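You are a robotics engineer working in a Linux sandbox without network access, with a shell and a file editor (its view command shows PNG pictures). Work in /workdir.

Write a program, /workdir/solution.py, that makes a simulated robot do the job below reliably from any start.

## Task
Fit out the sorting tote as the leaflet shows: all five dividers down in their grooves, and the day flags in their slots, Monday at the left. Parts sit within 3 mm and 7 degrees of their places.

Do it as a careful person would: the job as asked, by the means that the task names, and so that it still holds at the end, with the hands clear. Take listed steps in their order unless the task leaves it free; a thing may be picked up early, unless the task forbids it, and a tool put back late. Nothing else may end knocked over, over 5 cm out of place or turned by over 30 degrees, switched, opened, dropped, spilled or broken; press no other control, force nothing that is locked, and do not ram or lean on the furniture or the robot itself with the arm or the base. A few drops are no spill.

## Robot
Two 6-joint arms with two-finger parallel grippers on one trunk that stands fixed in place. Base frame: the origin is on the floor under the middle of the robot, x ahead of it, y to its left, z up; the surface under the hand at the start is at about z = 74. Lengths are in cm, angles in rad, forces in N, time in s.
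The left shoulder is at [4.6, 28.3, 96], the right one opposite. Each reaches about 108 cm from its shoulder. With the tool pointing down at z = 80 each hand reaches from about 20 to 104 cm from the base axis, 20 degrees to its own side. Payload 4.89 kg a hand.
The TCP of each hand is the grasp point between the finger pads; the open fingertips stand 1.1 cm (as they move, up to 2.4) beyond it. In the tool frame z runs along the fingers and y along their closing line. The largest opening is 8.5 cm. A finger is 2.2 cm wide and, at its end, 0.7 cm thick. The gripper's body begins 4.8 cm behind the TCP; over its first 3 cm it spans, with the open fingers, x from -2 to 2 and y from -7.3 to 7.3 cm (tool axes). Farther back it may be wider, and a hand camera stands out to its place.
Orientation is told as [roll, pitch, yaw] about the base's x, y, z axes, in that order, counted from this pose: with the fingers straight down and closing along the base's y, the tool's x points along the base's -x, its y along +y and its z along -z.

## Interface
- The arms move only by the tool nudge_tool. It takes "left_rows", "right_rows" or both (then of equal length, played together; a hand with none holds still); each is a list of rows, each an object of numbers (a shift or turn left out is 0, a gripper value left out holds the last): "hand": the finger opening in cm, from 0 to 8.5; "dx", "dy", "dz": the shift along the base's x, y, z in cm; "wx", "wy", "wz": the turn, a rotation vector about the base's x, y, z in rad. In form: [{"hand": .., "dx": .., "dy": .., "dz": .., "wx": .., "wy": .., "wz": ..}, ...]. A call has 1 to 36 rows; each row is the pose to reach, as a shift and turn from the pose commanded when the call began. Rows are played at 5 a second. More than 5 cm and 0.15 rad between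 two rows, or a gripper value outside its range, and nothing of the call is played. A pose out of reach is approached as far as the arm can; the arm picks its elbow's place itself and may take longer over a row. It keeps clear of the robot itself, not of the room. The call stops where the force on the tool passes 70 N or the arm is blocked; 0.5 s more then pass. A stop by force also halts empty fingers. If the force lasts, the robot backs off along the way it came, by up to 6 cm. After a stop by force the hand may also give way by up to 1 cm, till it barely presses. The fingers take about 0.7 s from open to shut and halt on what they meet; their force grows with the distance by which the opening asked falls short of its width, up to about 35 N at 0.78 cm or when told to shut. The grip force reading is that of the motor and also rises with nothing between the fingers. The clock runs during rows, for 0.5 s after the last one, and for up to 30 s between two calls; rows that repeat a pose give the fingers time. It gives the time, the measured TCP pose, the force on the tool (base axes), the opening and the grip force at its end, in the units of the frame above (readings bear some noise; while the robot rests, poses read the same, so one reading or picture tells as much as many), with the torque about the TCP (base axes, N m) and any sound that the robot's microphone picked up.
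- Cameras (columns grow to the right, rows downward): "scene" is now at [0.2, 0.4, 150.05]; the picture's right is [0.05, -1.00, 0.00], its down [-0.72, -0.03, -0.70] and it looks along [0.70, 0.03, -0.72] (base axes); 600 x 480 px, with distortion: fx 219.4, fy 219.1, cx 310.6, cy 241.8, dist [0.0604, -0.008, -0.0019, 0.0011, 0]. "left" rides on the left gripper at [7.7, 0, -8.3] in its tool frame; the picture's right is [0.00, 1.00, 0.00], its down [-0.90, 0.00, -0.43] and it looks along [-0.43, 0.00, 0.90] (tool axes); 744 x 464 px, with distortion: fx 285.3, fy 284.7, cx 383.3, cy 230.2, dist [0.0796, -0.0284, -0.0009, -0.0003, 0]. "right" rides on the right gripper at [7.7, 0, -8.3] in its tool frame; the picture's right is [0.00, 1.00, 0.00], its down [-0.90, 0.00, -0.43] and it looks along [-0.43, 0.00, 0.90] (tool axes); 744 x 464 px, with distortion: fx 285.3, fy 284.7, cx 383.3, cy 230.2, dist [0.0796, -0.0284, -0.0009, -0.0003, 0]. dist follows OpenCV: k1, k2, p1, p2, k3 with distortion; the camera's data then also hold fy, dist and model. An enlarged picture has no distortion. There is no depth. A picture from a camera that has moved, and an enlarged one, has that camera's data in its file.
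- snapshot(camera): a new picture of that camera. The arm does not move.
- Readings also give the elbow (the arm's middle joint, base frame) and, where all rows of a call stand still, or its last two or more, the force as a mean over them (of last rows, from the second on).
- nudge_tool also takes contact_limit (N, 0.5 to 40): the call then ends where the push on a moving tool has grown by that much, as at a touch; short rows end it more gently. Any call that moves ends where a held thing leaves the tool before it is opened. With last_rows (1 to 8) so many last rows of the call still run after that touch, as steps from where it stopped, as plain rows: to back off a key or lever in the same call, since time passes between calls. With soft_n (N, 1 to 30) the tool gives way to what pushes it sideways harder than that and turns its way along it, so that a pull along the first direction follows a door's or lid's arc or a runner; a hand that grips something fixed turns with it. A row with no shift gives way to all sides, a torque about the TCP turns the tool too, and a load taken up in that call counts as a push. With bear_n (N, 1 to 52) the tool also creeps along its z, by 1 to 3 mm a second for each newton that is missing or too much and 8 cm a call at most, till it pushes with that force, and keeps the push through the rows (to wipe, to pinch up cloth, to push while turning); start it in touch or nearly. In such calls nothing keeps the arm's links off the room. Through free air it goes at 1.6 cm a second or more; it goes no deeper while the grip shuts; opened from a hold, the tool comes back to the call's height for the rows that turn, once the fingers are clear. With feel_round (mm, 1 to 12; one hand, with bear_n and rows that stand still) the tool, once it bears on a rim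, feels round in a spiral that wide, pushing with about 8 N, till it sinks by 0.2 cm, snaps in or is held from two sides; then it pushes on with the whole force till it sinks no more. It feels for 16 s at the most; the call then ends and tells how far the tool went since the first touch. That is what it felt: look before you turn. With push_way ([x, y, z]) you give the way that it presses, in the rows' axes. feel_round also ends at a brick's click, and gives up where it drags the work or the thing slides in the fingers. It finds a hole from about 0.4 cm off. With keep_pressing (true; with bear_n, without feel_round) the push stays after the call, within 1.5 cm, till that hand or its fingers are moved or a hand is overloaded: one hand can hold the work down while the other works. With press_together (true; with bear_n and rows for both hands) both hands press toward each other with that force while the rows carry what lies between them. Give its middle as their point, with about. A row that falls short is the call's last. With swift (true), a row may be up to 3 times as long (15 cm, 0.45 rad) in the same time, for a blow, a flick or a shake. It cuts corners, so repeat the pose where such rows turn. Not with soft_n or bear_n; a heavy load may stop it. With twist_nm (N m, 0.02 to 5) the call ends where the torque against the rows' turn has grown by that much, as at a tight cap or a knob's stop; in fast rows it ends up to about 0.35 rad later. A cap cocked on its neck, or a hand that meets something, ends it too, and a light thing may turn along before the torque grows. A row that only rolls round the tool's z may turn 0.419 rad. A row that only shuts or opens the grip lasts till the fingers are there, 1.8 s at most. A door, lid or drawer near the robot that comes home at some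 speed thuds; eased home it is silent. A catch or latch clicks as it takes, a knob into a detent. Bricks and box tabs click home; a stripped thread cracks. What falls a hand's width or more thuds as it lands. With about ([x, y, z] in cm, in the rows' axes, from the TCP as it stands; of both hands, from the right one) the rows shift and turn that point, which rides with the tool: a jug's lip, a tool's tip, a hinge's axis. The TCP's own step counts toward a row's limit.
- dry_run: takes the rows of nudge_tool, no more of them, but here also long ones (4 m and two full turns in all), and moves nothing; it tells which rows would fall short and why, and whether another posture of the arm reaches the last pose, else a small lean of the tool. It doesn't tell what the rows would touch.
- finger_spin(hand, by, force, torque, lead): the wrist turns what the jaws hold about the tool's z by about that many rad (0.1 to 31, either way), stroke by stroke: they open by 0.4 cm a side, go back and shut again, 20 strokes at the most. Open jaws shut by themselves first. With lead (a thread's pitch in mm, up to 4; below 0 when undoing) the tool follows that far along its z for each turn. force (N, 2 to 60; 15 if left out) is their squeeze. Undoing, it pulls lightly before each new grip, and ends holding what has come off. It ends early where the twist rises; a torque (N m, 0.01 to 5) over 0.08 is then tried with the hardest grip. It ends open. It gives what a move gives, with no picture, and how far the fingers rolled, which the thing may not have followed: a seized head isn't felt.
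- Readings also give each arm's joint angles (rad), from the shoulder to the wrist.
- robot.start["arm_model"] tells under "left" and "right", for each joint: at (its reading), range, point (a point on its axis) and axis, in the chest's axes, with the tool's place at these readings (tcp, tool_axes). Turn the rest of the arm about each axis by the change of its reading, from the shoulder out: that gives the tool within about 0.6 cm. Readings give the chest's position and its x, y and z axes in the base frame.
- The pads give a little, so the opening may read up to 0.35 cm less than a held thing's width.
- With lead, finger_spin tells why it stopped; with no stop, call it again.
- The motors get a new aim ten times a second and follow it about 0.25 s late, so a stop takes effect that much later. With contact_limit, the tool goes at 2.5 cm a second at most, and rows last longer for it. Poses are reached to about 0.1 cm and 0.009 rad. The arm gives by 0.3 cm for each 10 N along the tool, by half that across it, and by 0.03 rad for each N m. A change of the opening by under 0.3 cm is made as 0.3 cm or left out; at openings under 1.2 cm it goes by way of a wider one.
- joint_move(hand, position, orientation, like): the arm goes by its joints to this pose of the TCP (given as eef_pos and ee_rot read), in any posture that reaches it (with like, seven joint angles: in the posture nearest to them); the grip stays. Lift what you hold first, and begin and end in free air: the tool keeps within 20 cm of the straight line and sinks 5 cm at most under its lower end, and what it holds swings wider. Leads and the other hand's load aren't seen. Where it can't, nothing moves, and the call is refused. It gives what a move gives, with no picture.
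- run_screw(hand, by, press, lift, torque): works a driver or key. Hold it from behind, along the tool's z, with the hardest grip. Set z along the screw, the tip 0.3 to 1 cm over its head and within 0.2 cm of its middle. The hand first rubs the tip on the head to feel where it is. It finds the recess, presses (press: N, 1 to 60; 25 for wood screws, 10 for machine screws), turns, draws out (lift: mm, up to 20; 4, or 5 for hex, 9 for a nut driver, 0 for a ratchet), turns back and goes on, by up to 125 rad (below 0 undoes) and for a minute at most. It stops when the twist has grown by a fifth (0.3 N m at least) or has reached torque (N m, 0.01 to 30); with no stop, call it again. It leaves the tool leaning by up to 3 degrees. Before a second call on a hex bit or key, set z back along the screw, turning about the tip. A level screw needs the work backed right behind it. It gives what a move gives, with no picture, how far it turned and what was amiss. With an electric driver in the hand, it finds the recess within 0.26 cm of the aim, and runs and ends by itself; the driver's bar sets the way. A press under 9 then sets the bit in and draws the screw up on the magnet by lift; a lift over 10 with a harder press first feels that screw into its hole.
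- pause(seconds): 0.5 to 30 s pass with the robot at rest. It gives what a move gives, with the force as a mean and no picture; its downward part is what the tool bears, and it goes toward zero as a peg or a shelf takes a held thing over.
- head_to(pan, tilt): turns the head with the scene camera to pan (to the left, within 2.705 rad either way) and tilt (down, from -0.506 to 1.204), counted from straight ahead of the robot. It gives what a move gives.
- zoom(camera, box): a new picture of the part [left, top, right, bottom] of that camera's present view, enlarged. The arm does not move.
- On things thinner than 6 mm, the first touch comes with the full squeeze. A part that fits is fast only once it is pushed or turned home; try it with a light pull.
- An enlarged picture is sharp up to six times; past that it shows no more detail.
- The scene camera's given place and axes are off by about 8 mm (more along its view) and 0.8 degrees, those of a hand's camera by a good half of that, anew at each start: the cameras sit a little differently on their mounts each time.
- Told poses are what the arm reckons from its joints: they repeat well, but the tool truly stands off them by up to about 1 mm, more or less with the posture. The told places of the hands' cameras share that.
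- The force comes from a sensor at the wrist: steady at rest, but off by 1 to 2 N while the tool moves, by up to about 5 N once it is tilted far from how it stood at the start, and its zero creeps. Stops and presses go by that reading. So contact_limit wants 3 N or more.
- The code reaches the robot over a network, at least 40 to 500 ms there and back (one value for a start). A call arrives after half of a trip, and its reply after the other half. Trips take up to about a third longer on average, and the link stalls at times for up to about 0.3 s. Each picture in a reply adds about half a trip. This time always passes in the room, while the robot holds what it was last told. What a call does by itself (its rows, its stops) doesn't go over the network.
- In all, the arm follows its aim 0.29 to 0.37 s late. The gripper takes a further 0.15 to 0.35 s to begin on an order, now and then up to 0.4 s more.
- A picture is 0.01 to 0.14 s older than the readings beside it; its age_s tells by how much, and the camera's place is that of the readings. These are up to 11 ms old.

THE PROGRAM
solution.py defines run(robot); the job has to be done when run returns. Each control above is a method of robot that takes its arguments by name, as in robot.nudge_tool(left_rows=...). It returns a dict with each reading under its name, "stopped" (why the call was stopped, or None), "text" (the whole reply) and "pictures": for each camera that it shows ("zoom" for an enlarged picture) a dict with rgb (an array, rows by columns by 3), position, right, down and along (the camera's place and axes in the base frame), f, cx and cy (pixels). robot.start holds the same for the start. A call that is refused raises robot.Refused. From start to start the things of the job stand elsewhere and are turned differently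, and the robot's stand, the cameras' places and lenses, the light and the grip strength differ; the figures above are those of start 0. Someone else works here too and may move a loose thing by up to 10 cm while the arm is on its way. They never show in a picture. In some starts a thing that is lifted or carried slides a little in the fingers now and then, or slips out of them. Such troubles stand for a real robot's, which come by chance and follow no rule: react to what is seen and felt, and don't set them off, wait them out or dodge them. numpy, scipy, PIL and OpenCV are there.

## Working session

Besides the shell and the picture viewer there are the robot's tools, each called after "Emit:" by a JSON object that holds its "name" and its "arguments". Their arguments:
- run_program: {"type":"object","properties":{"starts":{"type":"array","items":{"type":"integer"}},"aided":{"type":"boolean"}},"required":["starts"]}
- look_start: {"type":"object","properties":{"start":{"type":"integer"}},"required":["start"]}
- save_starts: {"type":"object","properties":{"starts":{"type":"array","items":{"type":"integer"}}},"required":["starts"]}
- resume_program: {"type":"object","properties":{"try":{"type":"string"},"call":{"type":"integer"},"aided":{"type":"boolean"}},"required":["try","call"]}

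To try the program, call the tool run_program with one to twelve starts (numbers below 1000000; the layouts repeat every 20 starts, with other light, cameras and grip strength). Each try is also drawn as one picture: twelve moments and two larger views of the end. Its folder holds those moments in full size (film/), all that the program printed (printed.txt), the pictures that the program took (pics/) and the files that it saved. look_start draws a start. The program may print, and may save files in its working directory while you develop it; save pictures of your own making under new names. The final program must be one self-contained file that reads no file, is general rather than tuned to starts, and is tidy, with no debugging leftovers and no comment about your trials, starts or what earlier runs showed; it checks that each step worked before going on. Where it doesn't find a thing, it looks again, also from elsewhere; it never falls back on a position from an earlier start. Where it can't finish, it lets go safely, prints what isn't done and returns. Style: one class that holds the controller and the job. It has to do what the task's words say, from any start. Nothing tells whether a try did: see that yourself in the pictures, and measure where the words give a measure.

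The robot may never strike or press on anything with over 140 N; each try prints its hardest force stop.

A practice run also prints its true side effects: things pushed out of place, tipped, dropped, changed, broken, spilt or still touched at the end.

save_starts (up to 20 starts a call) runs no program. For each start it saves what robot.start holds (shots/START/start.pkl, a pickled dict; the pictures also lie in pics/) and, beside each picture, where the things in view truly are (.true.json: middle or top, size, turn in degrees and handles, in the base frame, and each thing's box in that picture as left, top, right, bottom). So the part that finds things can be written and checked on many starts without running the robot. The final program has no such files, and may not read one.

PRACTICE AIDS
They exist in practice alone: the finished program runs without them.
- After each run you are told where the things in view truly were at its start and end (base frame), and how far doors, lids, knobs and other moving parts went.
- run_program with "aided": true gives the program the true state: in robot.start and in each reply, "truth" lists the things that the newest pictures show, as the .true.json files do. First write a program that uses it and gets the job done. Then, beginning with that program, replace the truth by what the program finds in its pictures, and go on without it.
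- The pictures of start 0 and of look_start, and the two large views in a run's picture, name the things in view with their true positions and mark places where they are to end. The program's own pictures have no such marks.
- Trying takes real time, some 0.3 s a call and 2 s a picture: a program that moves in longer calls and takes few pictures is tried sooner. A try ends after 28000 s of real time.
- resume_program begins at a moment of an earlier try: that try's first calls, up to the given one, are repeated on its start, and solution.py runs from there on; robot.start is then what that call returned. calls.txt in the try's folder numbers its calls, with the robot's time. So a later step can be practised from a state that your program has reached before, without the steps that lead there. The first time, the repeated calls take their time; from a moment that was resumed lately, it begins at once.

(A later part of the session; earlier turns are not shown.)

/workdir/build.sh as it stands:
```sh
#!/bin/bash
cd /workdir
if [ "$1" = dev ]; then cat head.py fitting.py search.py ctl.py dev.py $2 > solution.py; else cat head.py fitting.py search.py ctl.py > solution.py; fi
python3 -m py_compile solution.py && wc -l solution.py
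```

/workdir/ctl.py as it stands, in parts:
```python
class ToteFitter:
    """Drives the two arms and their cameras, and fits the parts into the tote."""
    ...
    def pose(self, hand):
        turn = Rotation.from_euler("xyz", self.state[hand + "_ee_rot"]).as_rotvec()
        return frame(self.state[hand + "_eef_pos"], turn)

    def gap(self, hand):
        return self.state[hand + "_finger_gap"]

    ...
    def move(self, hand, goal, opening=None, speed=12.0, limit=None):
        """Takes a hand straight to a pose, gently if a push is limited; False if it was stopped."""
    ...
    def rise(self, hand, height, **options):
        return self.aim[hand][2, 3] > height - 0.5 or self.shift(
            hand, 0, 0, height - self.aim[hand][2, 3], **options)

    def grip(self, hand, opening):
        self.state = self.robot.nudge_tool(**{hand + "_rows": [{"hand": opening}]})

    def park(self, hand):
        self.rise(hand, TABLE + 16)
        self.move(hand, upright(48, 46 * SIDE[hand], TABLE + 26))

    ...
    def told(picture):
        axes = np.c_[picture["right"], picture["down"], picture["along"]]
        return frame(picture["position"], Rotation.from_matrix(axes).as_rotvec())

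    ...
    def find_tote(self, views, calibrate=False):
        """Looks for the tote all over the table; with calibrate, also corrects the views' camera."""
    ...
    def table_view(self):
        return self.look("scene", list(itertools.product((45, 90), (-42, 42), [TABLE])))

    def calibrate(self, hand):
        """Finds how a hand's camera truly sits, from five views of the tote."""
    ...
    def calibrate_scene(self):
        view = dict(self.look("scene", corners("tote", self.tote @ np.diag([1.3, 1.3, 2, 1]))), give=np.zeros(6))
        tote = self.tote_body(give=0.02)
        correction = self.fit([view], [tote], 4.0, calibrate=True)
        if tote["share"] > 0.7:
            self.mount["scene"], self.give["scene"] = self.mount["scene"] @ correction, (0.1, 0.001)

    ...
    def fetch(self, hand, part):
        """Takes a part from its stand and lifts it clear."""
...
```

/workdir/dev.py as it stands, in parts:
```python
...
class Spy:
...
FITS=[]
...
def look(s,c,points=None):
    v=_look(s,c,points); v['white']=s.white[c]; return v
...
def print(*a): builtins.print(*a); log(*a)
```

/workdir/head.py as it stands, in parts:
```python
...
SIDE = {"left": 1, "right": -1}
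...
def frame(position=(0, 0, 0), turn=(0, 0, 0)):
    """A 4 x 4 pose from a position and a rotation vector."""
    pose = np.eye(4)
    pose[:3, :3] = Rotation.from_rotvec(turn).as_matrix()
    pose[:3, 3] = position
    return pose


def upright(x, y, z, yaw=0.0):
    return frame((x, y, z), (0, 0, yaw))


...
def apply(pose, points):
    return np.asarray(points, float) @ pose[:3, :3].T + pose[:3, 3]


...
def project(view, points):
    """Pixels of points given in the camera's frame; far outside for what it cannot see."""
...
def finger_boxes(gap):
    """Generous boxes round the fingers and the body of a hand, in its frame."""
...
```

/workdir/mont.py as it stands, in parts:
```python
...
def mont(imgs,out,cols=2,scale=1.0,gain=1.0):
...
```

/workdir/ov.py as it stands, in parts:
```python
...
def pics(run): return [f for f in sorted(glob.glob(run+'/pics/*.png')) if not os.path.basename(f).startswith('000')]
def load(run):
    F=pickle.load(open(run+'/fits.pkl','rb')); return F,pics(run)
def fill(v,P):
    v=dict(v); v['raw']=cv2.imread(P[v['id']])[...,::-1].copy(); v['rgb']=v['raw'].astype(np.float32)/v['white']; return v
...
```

```bash
cd /workdir && cat search.py && cat ctl.py
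```

```text
def white_of(rgb):
    """The colour that a camera gives to white, judged by the table's wood."""
    rgb = cv2.blur(rgb, (5, 5))[::2, ::2].reshape(-1, 3) + 1.0
    red, blue = np.log(rgb[:, 0] / rgb[:, 1]), np.log(rgb[:, 2] / rgb[:, 1])
    wood = (red - blue > 0.2) & (red - blue < 0.6) & (red > -0.02) & (red < 0.3) & (rgb[:, 1] > 70)
    return (np.median(rgb[wood], 0) / WOOD_TINT).astype(np.float32)


def match_top(views, kind, colour, centre, radius, count):
    """The likeliest poses of an upright thing near a centre, from the look of its top."""
    foot, level, length, width, border = TOPS[kind]
    step = min(border / 3, 0.4)
    axis = np.arange(-radius, radius, step)
    ground = np.stack([*np.meshgrid(axis + centre[0], axis + centre[1]), np.full((len(axis),) * 2, level)], -1)
    shown = np.zeros(ground.shape[:2], np.float32)
    for view in views:
        pixels = project(view, apply(inv(view["pose"]), ground))
        rgb = sample(view["rgb"], pixels)
        bright = rgb[..., 1] if colour == "grey" else 1
        shown += likeness(rgb, colour) * bright * in_picture(view, pixels) / len(views)
    along, across, rim = (int(size / step / 2) * 2 + 1 for size in (length, width, border))
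    best, turn = np.zeros_like(shown), np.zeros_like(shown)
    for yaw in np.arange(-np.pi / 2, np.pi / 2, min(border / length, 0.1)):
        warp = cv2.getRotationMatrix2D((len(axis) / 2,) * 2, np.degrees(yaw), 1)
        turned = cv2.warpAffine(shown, warp, shown.shape)
        sides = cv2.blur(turned, (rim, rim))
        sides = [np.roll(sides, sign * ((across + rim) // 2), 0) for sign in (-1, 1)]
        bar = cv2.blur(turned, (rim, across)) - np.maximum(*sides) / 2 - sum(sides) / 4
        bar = np.clip(bar, 0, 0.5 if colour == "grey" else 1)
        ends = cv2.blur(bar, (2 * rim + 1, 1))
        ends = [np.roll(ends, sign * (along // 2 + rim + 1), 1) for sign in (-1, 1)]
        score = cv2.blur(bar, (along, 1)) - sum(ends) / 3
        score = cv2.warpAffine(score, warp, shown.shape, flags=cv2.WARP_INVERSE_MAP | cv2.INTER_LINEAR)
        turn[score > best] = yaw
        best = np.maximum(best, score)
    poses = []
    while len(poses) < count and best.max() > 0.06:
        peak = np.unravel_index(best.argmax(), best.shape)
        poses.append(upright(*ground[peak][:2], foot, turn[peak]))
        offset = abs(apply(inv(poses[-1]), ground))
        best[(offset[..., 0] < length / 2) & (offset[..., 1] < width / 2 + 2 * border)] = 0
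    return poses


class ToteFitter:
    """Drives the two arms and their cameras, and fits the parts into the tote."""

    def __init__(self, robot):
        self.robot, self.state = robot, robot.start
        pictures = robot.start["pictures"]
        self.aim = {hand: self.pose(hand) for hand in SIDE}
        self.mount = {hand: inv(self.pose(hand)) @ self.told(pictures[hand]) for hand in SIDE}
        self.mount["scene"] = np.eye(4)
        self.give = {camera: (0.03, 0.001) for camera in SIDE} | {"scene": (1.0, 0.02)}
        self.white = {camera: white_of(picture["rgb"]) for camera, picture in pictures.items()}
        self.tote = None
        self.parts = [self.part("long divider", "long", "grey", GROOVE_X, 0, FLOOR, -np.pi / 2)]
        self.parts += [self.part(f"short divider {k + 1}", "short", "grey", GROOVE_X, (k - 1.5) * BAY, FLOOR, 0)
                       for k in range(4)]
        self.parts += [self.part(f"{colour} flag", "flag", colour, SLOT_X, (2 - k) * BAY, FLAG_FOOT, np.pi / 2)
                       for k, colour in enumerate(DAYS)]

    @staticmethod
    def part(name, kind, colour, *place):
        return {"name": name, "kind": kind, "colour": colour, "place": upright(*place), "done": False}

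    # Motion

    def pose(self, hand):
        turn = Rotation.from_euler("xyz", self.state[hand + "_ee_rot"]).as_rotvec()
        return frame(self.state[hand + "_eef_pos"], turn)

    def gap(self, hand):
        return self.state[hand + "_finger_gap"]

    def holds(self, hand):
        return 0.15 < self.gap(hand) < 1.2

    def move(self, hand, goal, opening=None, speed=12.0, limit=None):
        """Takes a hand straight to a pose, gently if a push is limited; False if it was stopped."""
        start = self.aim[hand]
        way = np.r_[goal[:3, 3] - start[:3, 3], turn_of(goal @ inv(start))]
        count = int(max(norm(way[:3]) / (0.2 * speed), norm(way[3:]) / min(0.095, 0.02 * speed))) + 1
        shares = np.arange(count + 1) / count
        shares = np.r_[shares if limit else shares * shares * (3 - 2 * shares), 1]
        options = {"contact_limit": limit} if limit else {}
        fingers = {} if opening is None else {"hand": opening}
        for first in range(0, count + 1, 36):
            rows = [dict(zip(("dx", "dy", "dz", "wx", "wy", "wz"), map(float, share * way)), **fingers)
                    for share in shares[first + 1:first + 37] - shares[first]]
            self.state = self.robot.nudge_tool(**{hand + "_rows": rows}, **options)
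            if self.state["stopped"]:
                self.aim[hand] = self.pose(hand)
                return False
        # Readings scatter round the commanded pose, so they correct its estimate only in part.
        off = norm(self.pose(hand)[:3, 3] - goal[:3, 3])
        self.aim[hand] = between(goal, self.pose(hand), 1.0 if off > 0.5 else 0.0 if limit else 0.3)
        return True

    def shift(self, hand, x, y, z, **options):
        return self.move(hand, upright(x, y, z) @ self.aim[hand], **options)

    def rise(self, hand, height, **options):
        return self.aim[hand][2, 3] > height - 0.5 or self.shift(
            hand, 0, 0, height - self.aim[hand][2, 3], **options)

    def grip(self, hand, opening):
        self.state = self.robot.nudge_tool(**{hand + "_rows": [{"hand": opening}]})

    def park(self, hand):
        self.rise(hand, TABLE + 16)
        self.move(hand, upright(48, 46 * SIDE[hand], TABLE + 26))

    # Sight

    @staticmethod
    def told(picture):
        axes = np.c_[picture["right"], picture["down"], picture["along"]]
        return frame(picture["position"], Rotation.from_matrix(axes).as_rotvec())

    def look(self, camera, points=None):
        """A new view from a camera, enlarged round some points if they are given."""
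        whole = self.robot.start["pictures"][camera]
        pose = (self.pose(camera) if camera in SIDE else self.told(whole)) @ self.mount[camera]
        if points is None:
            picture = self.robot.snapshot(camera=camera)["pictures"][camera]
        else:
            size = np.array(whole["rgb"].shape[1::-1])
            pixels = np.clip(project(whole, apply(inv(pose), points)), 0, size)
            low, high = pixels.min(0), pixels.max(0)
            half = size * np.clip(((high - low + 16) / size).max(), 1 / 6, 1) / 2
            middle = np.clip((low + high) / 2, half, size - half)
            box = [int(round(v)) for v in (*(middle - half), *(middle + half))]
            picture = self.robot.zoom(camera=camera, box=box)["pictures"]["zoom"]
        if camera not in SIDE:
            pose = self.told(picture) @ self.mount[camera]
        return dict(picture, rgb=picture["rgb"] / self.white[camera], pose=pose, camera=camera,
                    station=(camera, self.state["clock"]), give=np.repeat(self.give[camera], 3),
                    hands=[(self.pose(hand), finger_boxes(self.gap(hand))) for hand in SIDE])

    def fit(self, views, things, reach, calibrate=False):
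        """Fits things to views; the hands' views judge the fit, as an arm may hide the scene."""
        by_hand = any(view["camera"] in SIDE for view in views)
        for view in views:
            view["judge"] = view["camera"] in SIDE or not by_hand
        others = [(self.tote @ part["place"], BOXES[part["kind"]]) for part in self.parts if part["done"]]
        return fit_outlines(views, things, reach, others, calibrate)

    def tote_body(self, pose=None, give=1.0):
        return body("tote", "blue", self.tote if pose is None else pose, (give, give, 0.03, 0, 0, 0.06 * give))

    def find_tote(self, views, calibrate=False):
        """Looks for the tote all over the table; with calibrate, also corrects the views' camera."""
        for pose in match_top(views, "tote", "blue", (62, 0), 45, 3):
            before, self.tote = self.tote, pose
            tote = self.tote_body(give=3.0)
            correction = self.fit(views, [tote], 3.0, calibrate)
            if tote["share"] > (0.8 if calibrate else 0.6) and tote["seen"] > 50:
                self.tote = tote["pose"]
                self.mount[views[0]["camera"]] = self.mount[views[0]["camera"]] @ correction
                return True
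            self.tote = before
        return False

    def table_view(self):
        return self.look("scene", list(itertools.product((45, 90), (-42, 42), [TABLE])))

    def calibrate(self, hand):
        """Finds how a hand's camera truly sits, from five views of the tote."""
        for _ in range(3):
            views, side = [], SIDE[hand]
            for x, y, z, yaw, pitch in ((-3, 10, 19, 0, 0), (-3, 5, 17, -1.4, 0), (-8, 0, 16, 0, -0.35),
                                        (-3, -5, 17, 1.4, 0), (-3, -10, 19, 0, 0)):
                self.move(hand, self.tote @ upright(x, y * side, z, yaw * side) @ frame(turn=(0, pitch, 0)))
                views.append(self.look(hand))
            self.park(hand)
            if self.find_tote(views, calibrate=True):
                return True
            self.find_tote([self.table_view()])
        return False

    def calibrate_scene(self):
        view = dict(self.look("scene", corners("tote", self.tote @ np.diag([1.3, 1.3, 2, 1]))), give=np.zeros(6))
        tote = self.tote_body(give=0.02)
        correction = self.fit([view], [tote], 4.0, calibrate=True)
        if tote["share"] > 0.7:
            self.mount["scene"], self.give["scene"] = self.mount["scene"] @ correction, (0.1, 0.001)

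    def search(self, hand, part):
        """The pose of a part that stands ready, looked for from one vantage after another."""
        kind, views = part["kind"], []
        self.rise(hand, TABLE + 16)
        for x, y in ((2, 26), (2, 36), (-8, 30), (-8, 44), (2, 44), (0, 14), (-8, 4)):
            centre = self.tote[:2, 3] + (x, y * SIDE[hand])
            self.move(hand, upright(*centre, TABLE + 25), 8.5)
            views = views[-1:] + [self.look(hand)]
            if len(views) < 2:
                continue
            found = []
            for pose in match_top(views, kind, part["colour"], centre, 32, 5):
                if (abs(apply(inv(self.tote), pose[:3, 3])[:2]) > (9.5, 17)).any():
                    pose = pose @ upright(0, 0, 0, np.pi * (kind == "flag" and yaw_of(pose) < 0))
                    found.append(body(kind, part["colour"], pose, (2, 1, 0.05, 0.003, 0.003, 0.3)))
                    self.fit(views, found[-1:], 1.0)
            found = [thing for thing in found if thing["share"] > 0.6 and thing["span"] > 0.75]
            if found:
                return max(found, key=lambda thing: thing["seen"] * thing["share"])["pose"]
        return None

    def measure(self, hand, part, pose, give, reach=0.6):
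        """Fits the tote and a part at it, seen by the hand and by the scene camera together."""
        kind = part["kind"]
        views = [self.look(hand), self.look("scene", np.r_[corners(kind, pose), corners("tote", self.tote)])]
        if self.holds(hand):
            near = apply(self.pose(hand), [(-min(TOPS[kind][2] / 2, 8), 0, -6), (-5, 0, 0), (0, 0, 0)])
            views.append(self.look(hand, near))
        tote, thing = self.tote_body(), body(kind, part["colour"], pose, give)
        self.fit(views, [tote, thing], reach)
        if tote["share"] < 0.6 or tote["seen"] < 25:
            return None
        self.tote = tote["pose"]
        return thing

    # The job

    def fetch(self, hand, part):
        """Takes a part from its stand and lifts it clear."""
        kind, pose = part["kind"], self.search(hand, part)
        if pose is None:
            return False
        hold = frame(HOLD[kind])
        for height, back, reach in ((7.0, 3.0, 0.6), (0.0, 0.0, 0.4)):
            if height:
                self.move(hand, pose @ hold @ upright(back, 0, height), 2.6)
            else:
                self.move(hand, pose @ hold @ upright(0, 0, 3.5))
                if not self.move(hand, pose @ hold, speed=2.5, limit=6):
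                    return False
            thing = body(kind, part["colour"], pose, (0.5, 0.5, 0.05, 0.003, 0.003, 0.05))
            self.fit([self.look(hand)], [thing], reach)
            if thing["share"] < 0.4:
                return False
            pose = thing["pose"]
        self.grip(hand, 0.0)
        if not self.holds(hand):
            self.grip(hand, 2.6)
            return False
        held = inv(self.pose(hand)) @ pose
        part["held"] = frame((held[0, 3], 0, held[2, 3]), (0, turn_of(held)[1], 0))
        self.shift(hand, 0, 0, 9, speed=6)
        return self.holds(hand)

    def carry(self, hand, part):
        """Brings a held part over its seat, by a lane that keeps it off the leaflet."""
        goal = self.tote @ part["place"] @ inv(part["held"])
        start, height = self.aim[hand], self.aim[hand][2, 3]
        lane = min(start[0, 3], goal[0, 3], self.tote[0, 3] - (9 if part["kind"] == "long" else 2))
        for pose, x in ((start, lane), (goal, lane), (goal, goal[0, 3])):
            if abs(x - self.aim[hand][0, 3]) + abs(pose[1, 3] - self.aim[hand][1, 3]) > 2:
                if not self.move(hand, frame((x, pose[1, 3], height), turn_of(pose))):
                    return False
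        return self.holds(hand)

    def put(self, hand, part, pose, speed, limit):
        """Moves a held part to a pose in the frame of its seat."""
        return self.move(hand, self.tote @ part["place"] @ pose @ inv(part["held"]), speed=speed, limit=limit)

    def height(self, hand, part):
        return (inv(self.tote @ part["place"]) @ self.pose(hand) @ part["held"])[2, 3]

    def enter(self, hand, part):
        """Gets a divider's two ends into their grooves: one first, which then leads the other."""
        half, rim = TOPS[part["kind"]][2] / 2, RIM - FLOOR
        steps = ((0.2, 0.5, 0.9, 2.0, 6), (0.2, -0.45, 0.9, 1.0, 5), (-0.05, -0.45, 0.9, 0.5, 10),
                 (-0.3, -0.45, 0.0, 0.3, 10), (-0.25, -1.6, 0.0, 1.0, 7))
        for along, up, slant, speed, limit in steps:
            pose = frame((along - half, 0, rim + up), (0, -slant / half / 2, 0)) @ upright(half, 0, 0)
            if not self.put(hand, part, pose, speed, limit):
                return False
        return True

    def insert(self, hand, part):
        """Measures how the part sits in the hand and where the tote is, and pushes the part home."""
        kind = part["kind"]
        for _ in range(6):
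            self.put(hand, part, upright(0, 0, HOVER[kind]), 2.5, 6)
            if not self.holds(hand):
                return False
            thing = self.measure(hand, part, self.pose(hand) @ part["held"], (0.5, 0.08, 0.5, 0.005, 0.1, 0.005))
            if thing is None:
                self.rise(hand, TABLE + 16)
                if self.find_tote([self.table_view()]):
                    self.carry(hand, part)
                continue
            part["held"] = inv(self.pose(hand)) @ thing["pose"]
            if self.put(hand, part, upright(0, 0, 1.8), 2.0, 6) if kind == "flag" else self.enter(hand, part):
                self.put(hand, part, upright(-0.25 * (kind != "flag"), 0, -0.6), 1.2, 12)
                if self.holds(hand) and self.height(hand, part) < 0.2:
                    return True
            self.shift(hand, 0, 0, HOVER[kind] - self.height(hand, part), speed=2.5)
        return False

    def seated(self, hand, part):
        """Looks whether a part that was let go sits in its place."""
        thing = self.measure(hand, part, self.tote @ part["place"], (0.1, 0.1, 0.3, 0.01, 0.02, 0.01))
        if thing is None:
            return False
        off = inv(self.tote @ part["place"]) @ thing["pose"]
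        return thing["share"] > 0.3 and norm(off[:3, 3]) < 0.25 and norm(turn_of(off)) < 0.06

    def install(self, part):
        hand = "right" if part["kind"] == "flag" else "left"
        for _ in range(3):
            if self.fetch(hand, part):
                break
        else:
            return False
        if not (self.carry(hand, part) and self.insert(hand, part)):
            return False
        self.grip(hand, 2.2)
        self.shift(hand, 0, 0, 9)
        self.seated(hand, part)
        return True

    def work(self):
        for hand in SIDE:
            self.park(hand)
        if not (self.find_tote([self.table_view()]) and self.calibrate("right") and self.calibrate("left")):
            print("The tote was not found.")
            return
        self.calibrate_scene()
        for part in self.parts:
            if part["colour"] == DAYS[0]:
                self.park("left")
            part["done"] = self.install(part)
            if not part["done"]:
                print("Not done:", part["name"])
                self.look("scene", corners("tote", self.tote @ np.diag([2.5, 2.5, 2, 1])))
                break
        for hand in SIDE:
            self.park(hand)


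def run(robot):
    ToteFitter(robot).work()
```

```bash
cd /workdir && cat dev.py && cat ov.py ov2.py lg.sh slides.py t_s2.py
```

```text
import pickle, time, builtins
LOG=open('log.txt','w')
def log(*a): builtins.print(*a,file=LOG,flush=True)
np.set_printoptions(precision=3, suppress=True, linewidth=200)
def fmt(T): return f"[{T[0,3]:.2f} {T[1,3]:.2f} {T[2,3]:.2f} | "+" ".join(f"{a:.3f}" for a in Rotation.from_matrix(T[:3,:3]).as_euler('xyz'))+"]"
class Spy:
    def __init__(s, robot): s.r=robot; s.start=robot.start; s.n=0; s.np=0; s.truth=[]; s.Refused=robot.Refused; s.note(robot.start,True)
    def note(s,o,quiet=False):
        for x in [x for x in o.get('truth') or [] if 'shirt' not in x['name'] and 'tilt' in x and 'yaw' in x]:
            same=[t for t in s.truth if t['name']==x['name']]
            if any(norm(np.subtract(t['centre'],x['centre']))<.25 and abs(t['yaw']-x['yaw'])<1.5 and abs(t['tilt']-x['tilt'])<1.5 for t in same): continue
            if same and x['name']!='short divider': s.truth.remove(same[0])
            s.truth.append(x)
            if not quiet and same: log('    TRUE',x['name'],x['centre'],'yaw',x['yaw'],'tilt',x['tilt'],x['foot_top_z'],'' if x['name']=='short divider' else f"was {same[0]['centre']} {same[0]['yaw']}")
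    def __getattr__(s,name):
        def f(**k):
            o=getattr(s.r,name)(**k); s.n+=1
            if name in('snapshot','zoom'):
                for p in o['pictures'].values(): p['id']=s.np
                s.np+=1
            if name=='nudge_tool':
              for h in SIDE:
               if h+'_rows' in k:
                r=k[h+'_rows']; l=r[-1]
                extra=[x for x in o['text'].split('\n') if not x.startswith(('clock','left','right','chest','head','truth'))]
                log(f"  #{s.n} t{o['clock']} {h[0]} n{len(r)} d({l.get('dx',0):.2f},{l.get('dy',0):.2f},{l.get('dz',0):.2f}) {l.get('hand','')} cl{k.get('contact_limit','')} -> {o[h+'_eef_pos']} {o[h+'_ee_rot']} F{o[h+'_force']} T{o[h+'_ft_torque']} gap{o[h+'_finger_gap']} {'STOP '+o['stopped'].split(':')[1][:40] if o['stopped'] and ':' in o['stopped'] else o['stopped'] or ''} {' / '.join(x[:80] for x in extra if not x.startswith('stopped'))}")
            s.note(o)
            return o
        return f
FITS=[]
_fit=fit_outlines
def fit_outlines(views,things,reach,others=(),calibrate=False):
    before=[dict(t) for t in things]
    m=_fit(views,things,reach,others,calibrate)
    FITS.append(dict(views=[{k:v for k,v in w.items() if k!='rgb'} for w in views],before=before,after=[dict(t) for t in things],reach=reach,others=others,calibrate=calibrate,mount=m))
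    for t,b in zip(things,before): log(f" fit{len(FITS)-1} {[w['id'] for w in views]} {t['kind']} {t['colour']} {fmt(t['pose'])} d{fmt(inv(b['pose'])@t['pose'])} seen {t['seen']} share {t['share']:.2f} span {t['span']:.1f} sp {t['spread']}")
    if calibrate: log('  mount',fmt(m))
    return m
def _traced(name):
    g=getattr(ToteFitter,name)
    def f(s,*a,**k):
        r=g(s,*a,**k); p=[x for x in a if isinstance(x,dict) and 'name' in x]
        log(f"> {name} {p[0]['name'] if p else ''} = {fmt(r) if isinstance(r,np.ndarray) and r.shape==(4,4) else 'obj' if isinstance(r,(dict,list)) else r}", 'held '+fmt(p[0]['held']) if p and 'held' in p[0] else '')
        return r
    setattr(ToteFitter,name,f)
for _n in [n for n in vars(ToteFitter) if callable(getattr(ToteFitter,n)) and n not in '__init__ part pose gap holds move shift rise grip park told look fit tote_body table_view put height work'.split()]: _traced(_n)
_look=ToteFitter.look
def look(s,c,points=None):
    v=_look(s,c,points); v['white']=s.white[c]; return v
ToteFitter.look=look
_put=ToteFitter.put
def put(s,hand,part,pose,*a,**k):
    r=_put(s,hand,part,pose,*a,**k); log('   rel',fmt(inv(s.tote@part['place'])@s.pose(hand)@part['held']),'want',fmt(pose)); return r
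ToteFitter.put=put
def run(robot):
    t0=time.time()
    try: ToteFitter(Spy(robot)).work()
    finally: pickle.dump(FITS,open('fits.pkl','wb')); print('real',round(time.time()-t0),'cpu',round(time.process_time()))
def print(*a): builtins.print(*a); log(*a)
import sys,glob,pickle,re,os,numpy as np,cv2
exec(open('head.py').read()); exec(open('fitting.py').read()); exec(open('search.py').read())
from mont import mont
def pics(run): return [f for f in sorted(glob.glob(run+'/pics/*.png')) if not os.path.basename(f).startswith('000')]
def load(run):
    F=pickle.load(open(run+'/fits.pkl','rb')); return F,pics(run)
def fill(v,P):
    v=dict(v); v['raw']=cv2.imread(P[v['id']])[...,::-1].copy(); v['rgb']=v['raw'].astype(np.float32)/v['white']; return v
def draw(v,things,others,mount=np.eye(4)):
    im=v['raw'].copy(); cam=v.get('fitted',v['pose']@mount)
    for t in things:
        hid=[(u['pose'],BOXES[u['kind']]) for u in things if u is not t]
        pts,px,n=outline(v,cam,t,[*hid,*others,*v['hands']])
        if not len(pts): continue
        m=find_edges(v,t['colour'],px,n,np.full(len(px),2.5))
        for p,e in zip(px,m): cv2.circle(im,tuple(np.round(p*8).astype(int)),6,(0,255,0) if abs(e)<1 else (255,255,0) if np.isfinite(e) else (255,0,0),-1,shift=3)
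    return im
if __name__=='__main__':
    run=sys.argv[1]; F,P=load(run); ims=[]
    for a in sys.argv[2:]:
        if a[0]=='p': ims.append((cv2.imread(P[int(a[1:])])[...,::-1].copy(),a)); continue
        f=F[int(a)]
        for v in f['views']: v=fill(v,P); ims.append((draw(v,f['after'],f['others'],f['mount']),f"fit{a} p{v['id']}"))
    n=len(ims); mont(ims,'v/m.jpg',3 if n>4 else 2,0.8 if n>4 else 1,1.2)
from ov import *
ims=[]
for a in sys.argv[1:]:
    run,k=a.split(':'); F,P=load('runs/'+run)
    if k[0]=='p': ims.append((cv2.imread(P[int(k[1:])])[...,::-1].copy(),a)); continue
    k,*w=k.split('/'); f=F[int(k)]
    for j,v in enumerate(f['views']):
        if not w or str(j) in w[0]: v=fill(v,P); ims.append((draw(v,f['after'],f['others'],f['mount']),f"{a} p{v['id']}"))
n=len(ims); mont(ims,'v/m.jpg',3 if n>4 else 2,0.7 if n>4 else .9,1.2)
#!/bin/bash
# condensed log
grep -v "shirt" $(ls $1/log.txt $1/printed.txt 2>/dev/null | head -1) | grep -v "^  #.*gap[0-9.]*  *$\|TRUE\|^> measure\|^> carry\|^> fetch.*True\|^> search.*\]" | sed 's/ sp \[.*//; s/held \[.*//' | cut -c1-${2:-170}
import re,sys,glob,os,numpy as np
from scipy.spatial.transform import Rotation as R
# true pose of the held part in the hand, whenever it changes
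for run in sys.argv[1:]:
    f=run+'/log.txt' if os.path.exists(run+'/log.txt') else run+'/printed.txt'
    last=None; H=None
    for l in open(f):
        m=re.match(r'  #(\d+) t(\S+) (\w) n(\d+) d\((.*?)\).*-> (\[.*?\]) (\[.*?\]) F.*gap(\S+)',l)
        if m: H=m; 
        if m and not .2<float(m[8])<1.2: last=None
        m=re.match(r'    TRUE (.*?) (\[.*?\]) yaw (\S+) tilt (\S+)',l)
        if m and H and .2<float(H[8])<1.2 and ('divider' in m[1] or 'flag' in m[1]) and 'stand' not in m[1]:
            p=R.from_euler('xyz',eval(H[7])).inv().apply(np.array(eval(m[2]))-eval(H[6]))
            if abs(p[1])>.6 or abs(p[0])>6: continue
            if last is not None and np.linalg.norm(p-last)>.22: print(run[5:],m[1],'#'+H[1],'t'+H[2],'d',H[5],'centre in hand',last.round(1),'->',p.round(1),'tilt',m[4])
            if last is None or np.linalg.norm(p-last)>.22: last=p
from ov import *
np.set_printoptions(precision=2,suppress=True,linewidth=200)
run=sys.argv[1]; F,P=load(run); f=F[int(sys.argv[2])]; kind,col=sys.argv[3:5]
V=[fill(v,P) for v in f['views']]; c=V[-1]['pose'][:2,3]+(7.7,0); ims=[]
for p in match_top(V,kind,col,c,32,6):
    t=body(kind,col,p,(2,1,.05,.003,.003,.3)); fit_outlines(V,[t],1.0,f['others'])
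    print(p[:2,3],round(yaw_of(p),2),t['pose'][:2,3],round(yaw_of(t['pose']),3),t['seen'],round(t['share'],2),t['span'],t['spread'])
    if t['share']>.4 and len(ims)<4: ims+=[(draw(v,[t],f['others']),f"{t['share']:.2f}") for v in V]
mont(ims,'v/m.jpg',2,1,1.2)
```

View /workdir/start0/pics/000_scene.png

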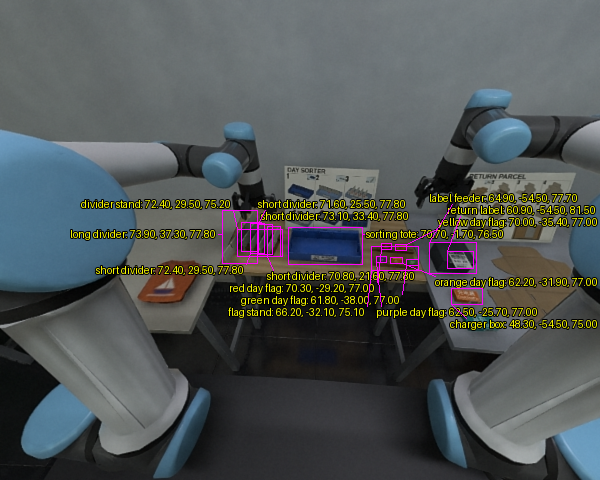

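```bash
cd /workdir && ls runs runs/007_start6 | head -60; cat shots/0/pics/*scene*.true.json | head -c 5000; nproc; free -g
```

```text
runs:
002_start0
003_start0
004_start0
005_start0
006_start0
006_start1
007_start1
007_start10
007_start11
007_start12
007_start2
007_start3
007_start4
007_start5
007_start6
007_start7
007_start8
007_start9

runs/007_start6:
calls.txt
film
film.png
fits.pkl
pics
printed.txt
solution.py
{"time_s": 0.0, "things": [{"name": "sorting tote", "centre": [70.7, -1.7, 76.5], "size": [31.8, 16.4, 5.0], "yaw": -91.0, "tilt": 0, "foot_top_z": [74.0, 79.0], "box": [288, 227, 362, 264]}, {"name": "long divider", "centre": [73.9, 37.3, 77.8], "size": [30.9, 0.4, 6.0], "yaw": -11.0, "tilt": 0, "foot_top_z": [74.8, 80.8], "box": [222, 210, 257, 263]}, {"name": "short divider", "centre": [73.1, 33.4, 77.8], "size": [13.9, 0.4, 6.0], "yaw": -11.0, "tilt": 0, "foot_top_z": [74.8, 80.8], "box": [241, 222, 257, 251]}, {"name": "short divider", "centre": [72.4, 29.5, 77.8], "size": [13.9, 0.4, 6.0], "yaw": -11.0, "tilt": 0, "foot_top_z": [74.8, 80.8], "box": [250, 223, 264, 253]}, {"name": "short divider", "centre": [71.6, 25.5, 77.8], "size": [13.9, 0.4, 6.0], "yaw": -11.0, "tilt": 0, "foot_top_z": [74.8, 80.8], "box": [258, 224, 272, 254]}, {"name": "short divider", "centre": [70.8, 21.6, 77.8], "size": [13.9, 0.4, 6.0], "yaw": -11.0, "tilt": 0, "foot_top_z": [74.8, 80.8], "box": [267, 226, 280, 256]}, {"name": "red day flag", "centre": [70.3, -29.2, 77.0], "size": [3.8, 0.8, 4.2], "yaw": -93.0, "tilt": 0, "foot_top_z": [74.9, 79.1], "box": [381, 243, 391, 249]}, {"name": "orange day flag", "centre": [62.2, -31.9, 77.0], "size": [3.8, 0.8, 4.2], "yaw": -93.0, "tilt": 0, "foot_top_z": [74.9, 79.1], "box": [390, 257, 402, 263]}, {"name": "yellow day flag", "centre":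 [70.0, -35.4, 77.0], "size": [3.8, 0.8, 4.2], "yaw": -93.0, "tilt": 0, "foot_top_z": [74.9, 79.1], "box": [395, 244, 406, 250]}, {"name": "green day flag", "centre": [61.8, -38.0, 77.0], "size": [3.8, 0.8, 4.2], "yaw": -93.0, "tilt": 0, "foot_top_z": [74.9, 79.1], "box": [406, 259, 418, 265]}, {"name": "purple day flag", "centre": [62.5, -25.7, 77.0], "size": [3.8, 0.8, 4.2], "yaw": -93.0, "tilt": 0, "foot_top_z": [74.9, 79.1], "box": [376, 256, 386, 262]}, {"name": "divider stand", "centre": [72.4, 29.5, 75.2], "size": [19.0, 12.0, 2.4], "yaw": -101.0, "tilt": 0, "foot_top_z": [74.0, 76.4], "box": [237, 229, 282, 256]}, {"name": "return label", "centre": [60.9, -54.5, 81.5], "size": [6.0, 8.5, 0.0], "yaw": -90.0, "tilt": 0, "foot_top_z": [81.4, 81.6], "box": [447, 251, 473, 268]}, {"name": "flag stand", "centre": [66.2, -32.1, 75.1], "size": [18.0, 10.0, 2.3], "yaw": -93.0, "tilt": 0, "foot_top_z": [74.0, 76.3], "box": [371, 246, 418, 270]}, {"name": "label feeder", "centre": [64.9, -54.5, 77.7], "size": [12.0, 11.8, 7.5], "yaw": -90.0, "tilt": 0, "foot_top_z": [74.0, 81.5], "box": [429, 242, 476, 273]}, {"name": "charger box", "centre": [48.3, -54.5, 75.0], "size": [8.0, 4.6, 2.0], "yaw": -94.0, "tilt": 0, "foot_top_z": [74.0, 76.0], "box": [451, 288, 482, 304]}]}2
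               total        used        free      shared  buff/cache   available
Mem:               3           0           3           0           0           3
Swap:              0           0           0
```

```bash
cd /workdir && cat mont.py && cat > exp3.py <<'EOF'

def run(robot):
    s=ToteFitter(Spy(robot)); R=s.robot
    for hand in SIDE: s.park(hand)
    s.find_tote([s.table_view()]); s.calibrate('right'); s.calibrate_scene()
    cam=s.told(R.start['pictures']['scene'])@s.mount['scene']
    out=[]
    # hand square to the scene camera's line of sight
    P=frame((50,-5,104),(0,0.8,0)) 
    for yaw in (0,1.57):
        G=frame((48,-8,100),(0,-0.75,0))@upright(0,0,0,yaw)
        G=frame((48,-8,100),(0,0.75,0))@upright(0,0,0,yaw)
        s.move('right',G)
        for o in ((0,3.8,6.0,8.5) if yaw==0 else (0.8,)):
            s.grip('right',o); s.state=R.pause(seconds=.5)
            v=s.look('scene',apply(s.pose('right'),list(itertools.product((-8,8),(-8,8),(-3,16)))))
            out.append(({k:w for k,w in v.items() if k!='rgb'},s.pose('right'),s.gap('right')))
    pickle.dump(out,open('hand.pkl','wb'))
    s.park('right')
    p=s.parts[5]; s.fetch('right',p)
    s.rise('right',98); 
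    for yaw in (0,np.pi):
        s.move('right',upright(50,-20,100,np.pi/2-yaw)); s.look('scene',apply(s.pose('right'),[(-3,-3,-6),(3,3,2)]))
    pickle.dump(FITS,open('fits.pkl','wb'))
    print(R.start['arm_model'])
EOF
./build.sh dev exp3.py
```

```text
import pickle,sys,numpy as np,cv2
def mont(imgs,out,cols=2,scale=1.0,gain=1.0):
    H=max(i.shape[0] for i,_ in imgs); W=max(i.shape[1] for i,_ in imgs)
    rows=(len(imgs)+cols-1)//cols
    M=np.zeros((rows*H,cols*W,3),np.uint8)
    for k,(i,n) in enumerate(imgs):
        i=np.clip(255*(i/255.)**(1/gain),0,255).astype(np.uint8).copy()
        cv2.putText(i,n,(5,18),0,0.6,(255,255,0),2)
        M[(k//cols)*H:(k//cols)*H+i.shape[0],(k%cols)*W:(k%cols)*W+i.shape[1]]=i
    if scale!=1: M=cv2.resize(M,None,fx=scale,fy=scale,interpolation=cv2.INTER_AREA)
    cv2.imwrite(out,M[...,::-1])
if __name__=='__main__':
    L=pickle.load(open(sys.argv[1],'rb'))
    mont([(L[n]['rgb'],n) for n in sys.argv[3:]],'v/m.png',2,1.0,float(sys.argv[2]))
712 solution.py
```

Emit:
{"name": "run_program", "arguments": {"starts": [6], "aided": true}}

```text
start 6: the program ran to its end; ended at 99 s after 49 calls; force stops 0; side effects: sorter mon is still touched; picture: runs/008_start6/film.png
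truly, at the start (base frame, cm): sorting tote middle [68.3, -11.3, 76.5], turned -98.0 degrees; long divider middle [73.1, 27.4, 77.8], turned 0.0 degrees; short divider middle [73.1, 23.4, 77.8], turned 0.0 degrees; short divider middle [73.1, 19.4, 77.8], turned 0.0 degrees; short divider middle [73.1, 15.4, 77.8], turned 0.0 degrees; short divider middle [73.0, 11.4, 77.8], turned 0.0 degrees; red day flag middle [75.5, -35.6, 77.0], turned -71.0 degrees; orange day flag middle [69.0, -41.2, 77.0], turned -71.0 degrees; yellow day flag middle [77.6, -41.5, 77.0], turned -71.0 degrees; green day flag middle [71.1, -47.1, 77.0], turned -71.0 degrees; purple day flag middle [67.0, -35.4, 77.0], turned -71.0 degrees; divider stand middle [73.1, 19.4, 75.2], turned -90.0 degrees; return label middle [60.9, -64.5, 81.5], turned -90.0 degrees; flag stand middle [72.8, -39.9, 75.1], turned -71.0 degrees; label feeder middle [64.9, -64.5, 77.7], turned -90.0 degrees; charger box middle [48.3, -64.5, 75.0], turned -94.0 degrees
truly, at the end (base frame, cm): sorting tote middle [68.3, -11.3, 76.5], turned -98.0 degrees; long divider middle [73.1, 27.4, 77.8], turned 0.0 degrees; short divider middle [73.1, 23.4, 77.8], turned 0.0 degrees; short divider middle [73.1, 19.4, 77.8], turned 0.0 degrees; short divider middle [73.1, 15.4, 77.8], turned 0.0 degrees; short divider middle [73.0, 11.4, 77.8], turned 0.0 degrees; red day flag middle [50.1, -19.9, 97.5], turned 6.0 degrees; orange day flag middle [69.0, -41.2, 77.0], turned -71.0 degrees; yellow day flag middle [77.6, -41.5, 77.0], turned -71.0 degrees; green day flag middle [71.1, -47.1, 77.0], turned -71.0 degrees; purple day flag middle [67.0, -35.4, 77.0], turned -71.0 degrees; folded orange t-shirt middle [48.4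, 47.7, 77.0], turned -89.0 degrees; folded orange t-shirt middle [48.9, 48.2, 75.0], turned -91.0 degrees; flag stand middle [72.8, -39.9, 75.1], turned -71.0 degrees; leaflet middle [91.0, -10.8, 88.2], turned -90.0 degrees; divider stand middle [73.1, 19.4, 75.2], turned -90.0 degrees
{'left': {'at': [0.23946, 0.32044, 0.0, 1.59069, 1.91114, 1.57045, 0.23946], 'range': [[-2.96706, 2.96706], [-1.65806, 1.95477], [0.0, 0.0], [0.03491, 2.86234], [-1.15192, 4.76475], [-2.96706, 2.96706], [-3.05433, 3.05433]], 'point': [[6.0, 42.0, 0.0], [2.73, 28.59, 0.0], [2.73, 28.59, 0.0], [18.84, 38.14, 40.34], [54.73, 29.38, 27.25], [51.72, 17.04, 27.25], [61.43, 14.67, 17.25]], 'axis': [[0.0, 0.0, -1.0], [0.2372, 0.9715, 0.0], [0.0, 0.0, 0.0], [0.2372, 0.9715, 0.0], [-0.2372, -0.9715, 0.0], [0.9715, -0.2372, -0.0001], [0.0002, 0.0004, 1.0]], 'slides': [False, False, False, False, False, False, False], 'tcp': [61.43, 14.66, 3.04], 'tool_axes': [[-1.0, 0.0, 0.0002], [0.0, 1.0, -0.0004], [-0.0002, -0.0004, -1.0]]}, 'right': {'at': [-0.28623, 0.10088, 0.0, 1.62159, 1.72229, 1.57062, -0.28833], 'range': [[-2.96706, 2.96706], [-1.65806, 1.95477], [0.0, 0.0], [0.03491, 2.86234], [-1.15192, 4.76475], [-2.96706, 2.96706], [-3.05433, 3.05433]], 'point': [[6.0, -42.0, 0.0], [9.9, -28.76, 0.0], [9.9, -28.76, 0.0], [10.31, -42.54, 42.28], [47.48, -53.48, 36.36], [51.06, -41.3, 36.36], [60.66, -44.12, 26.36]], 'axis': [[0.0, 0.0, 1.0], [0.2824, 0.9593, 0.0], [0.0, 0.0, 0.0], [0.2824, 0.9593, 0.0], [-0.2824, -0.9593, 0.0], [-0.9593, 0.2824, 0.0001], [-0.0001, 0.0001, -1.0]], 'slides': [False, False, False, False, False, False, False], 'tcp': [60.66, -44.12, 12.16], 'tool_axes': [[-1.0, -0.0021, 0.0001], [-0.0021, 1.0, 0.0001], [-0.0001, 0.0001, -1.0]]}}
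```

```bash
cd /workdir && ls runs/008_start6/pics/*.png | tail -14; cat > hv.py <<'EOF'
from ov import *
run='runs/008_start6'; P=pics(run); H=pickle.load(open(run+'/hand.pkl','rb')); ims=[]
for v,pose,gap in H:
    v=fill(v,P); im=v['raw'].copy(); im=cv2.resize(im,None,fx=1.3,fy=1.3)
    T=inv(v['pose'])@pose
    if len(sys.argv)>1:
      for b in finger_boxes(gap):
        C=np.array(list(itertools.product(b[:2],b[2:4],b[4:]))); px=project(v,apply(T,C))*1.3
        cv2.polylines(im,[cv2.convexHull(px.astype(np.int32))],True,(0,255,0),1)
    else:
      side=len(ims)==4
      for a in range(-8,9,2):
        for z in range(-2,17,2):
            px=project(v,apply(T,(a,0,z) if side else (0,a,z)))*1.3; cv2.circle(im,tuple(px.astype(int)),2,(255,0,0) if a==0 or z==0 else (0,255,0),-1)
    ims.append((im,f"gap {gap}"))
ims+=[(cv2.resize(cv2.imread(f)[...,::-1],None,fx=.65,fy=.65),'') for f in P[-2:]]
ims=ims[:5]+[(np.concatenate([ims[5][0],ims[6][0]],1),'flag')]
mont(ims,'v/m.jpg',3,.8,1.5)
EOF
python3 hv.py
```

```text
runs/008_start6/pics/014_right.png
runs/008_start6/pics/017_right.png
runs/008_start6/pics/020_zoom.png
runs/008_start6/pics/025_zoom.png
runs/008_start6/pics/028_zoom.png
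runs/008_start6/pics/032_zoom.png
runs/008_start6/pics/035_zoom.png
runs/008_start6/pics/040_zoom.png
runs/008_start6/pics/044_right.png
runs/008_start6/pics/047_right.png
runs/008_start6/pics/050_right.png
runs/008_start6/pics/053_right.png
runs/008_start6/pics/060_zoom.png
runs/008_start6/pics/063_zoom.png
```

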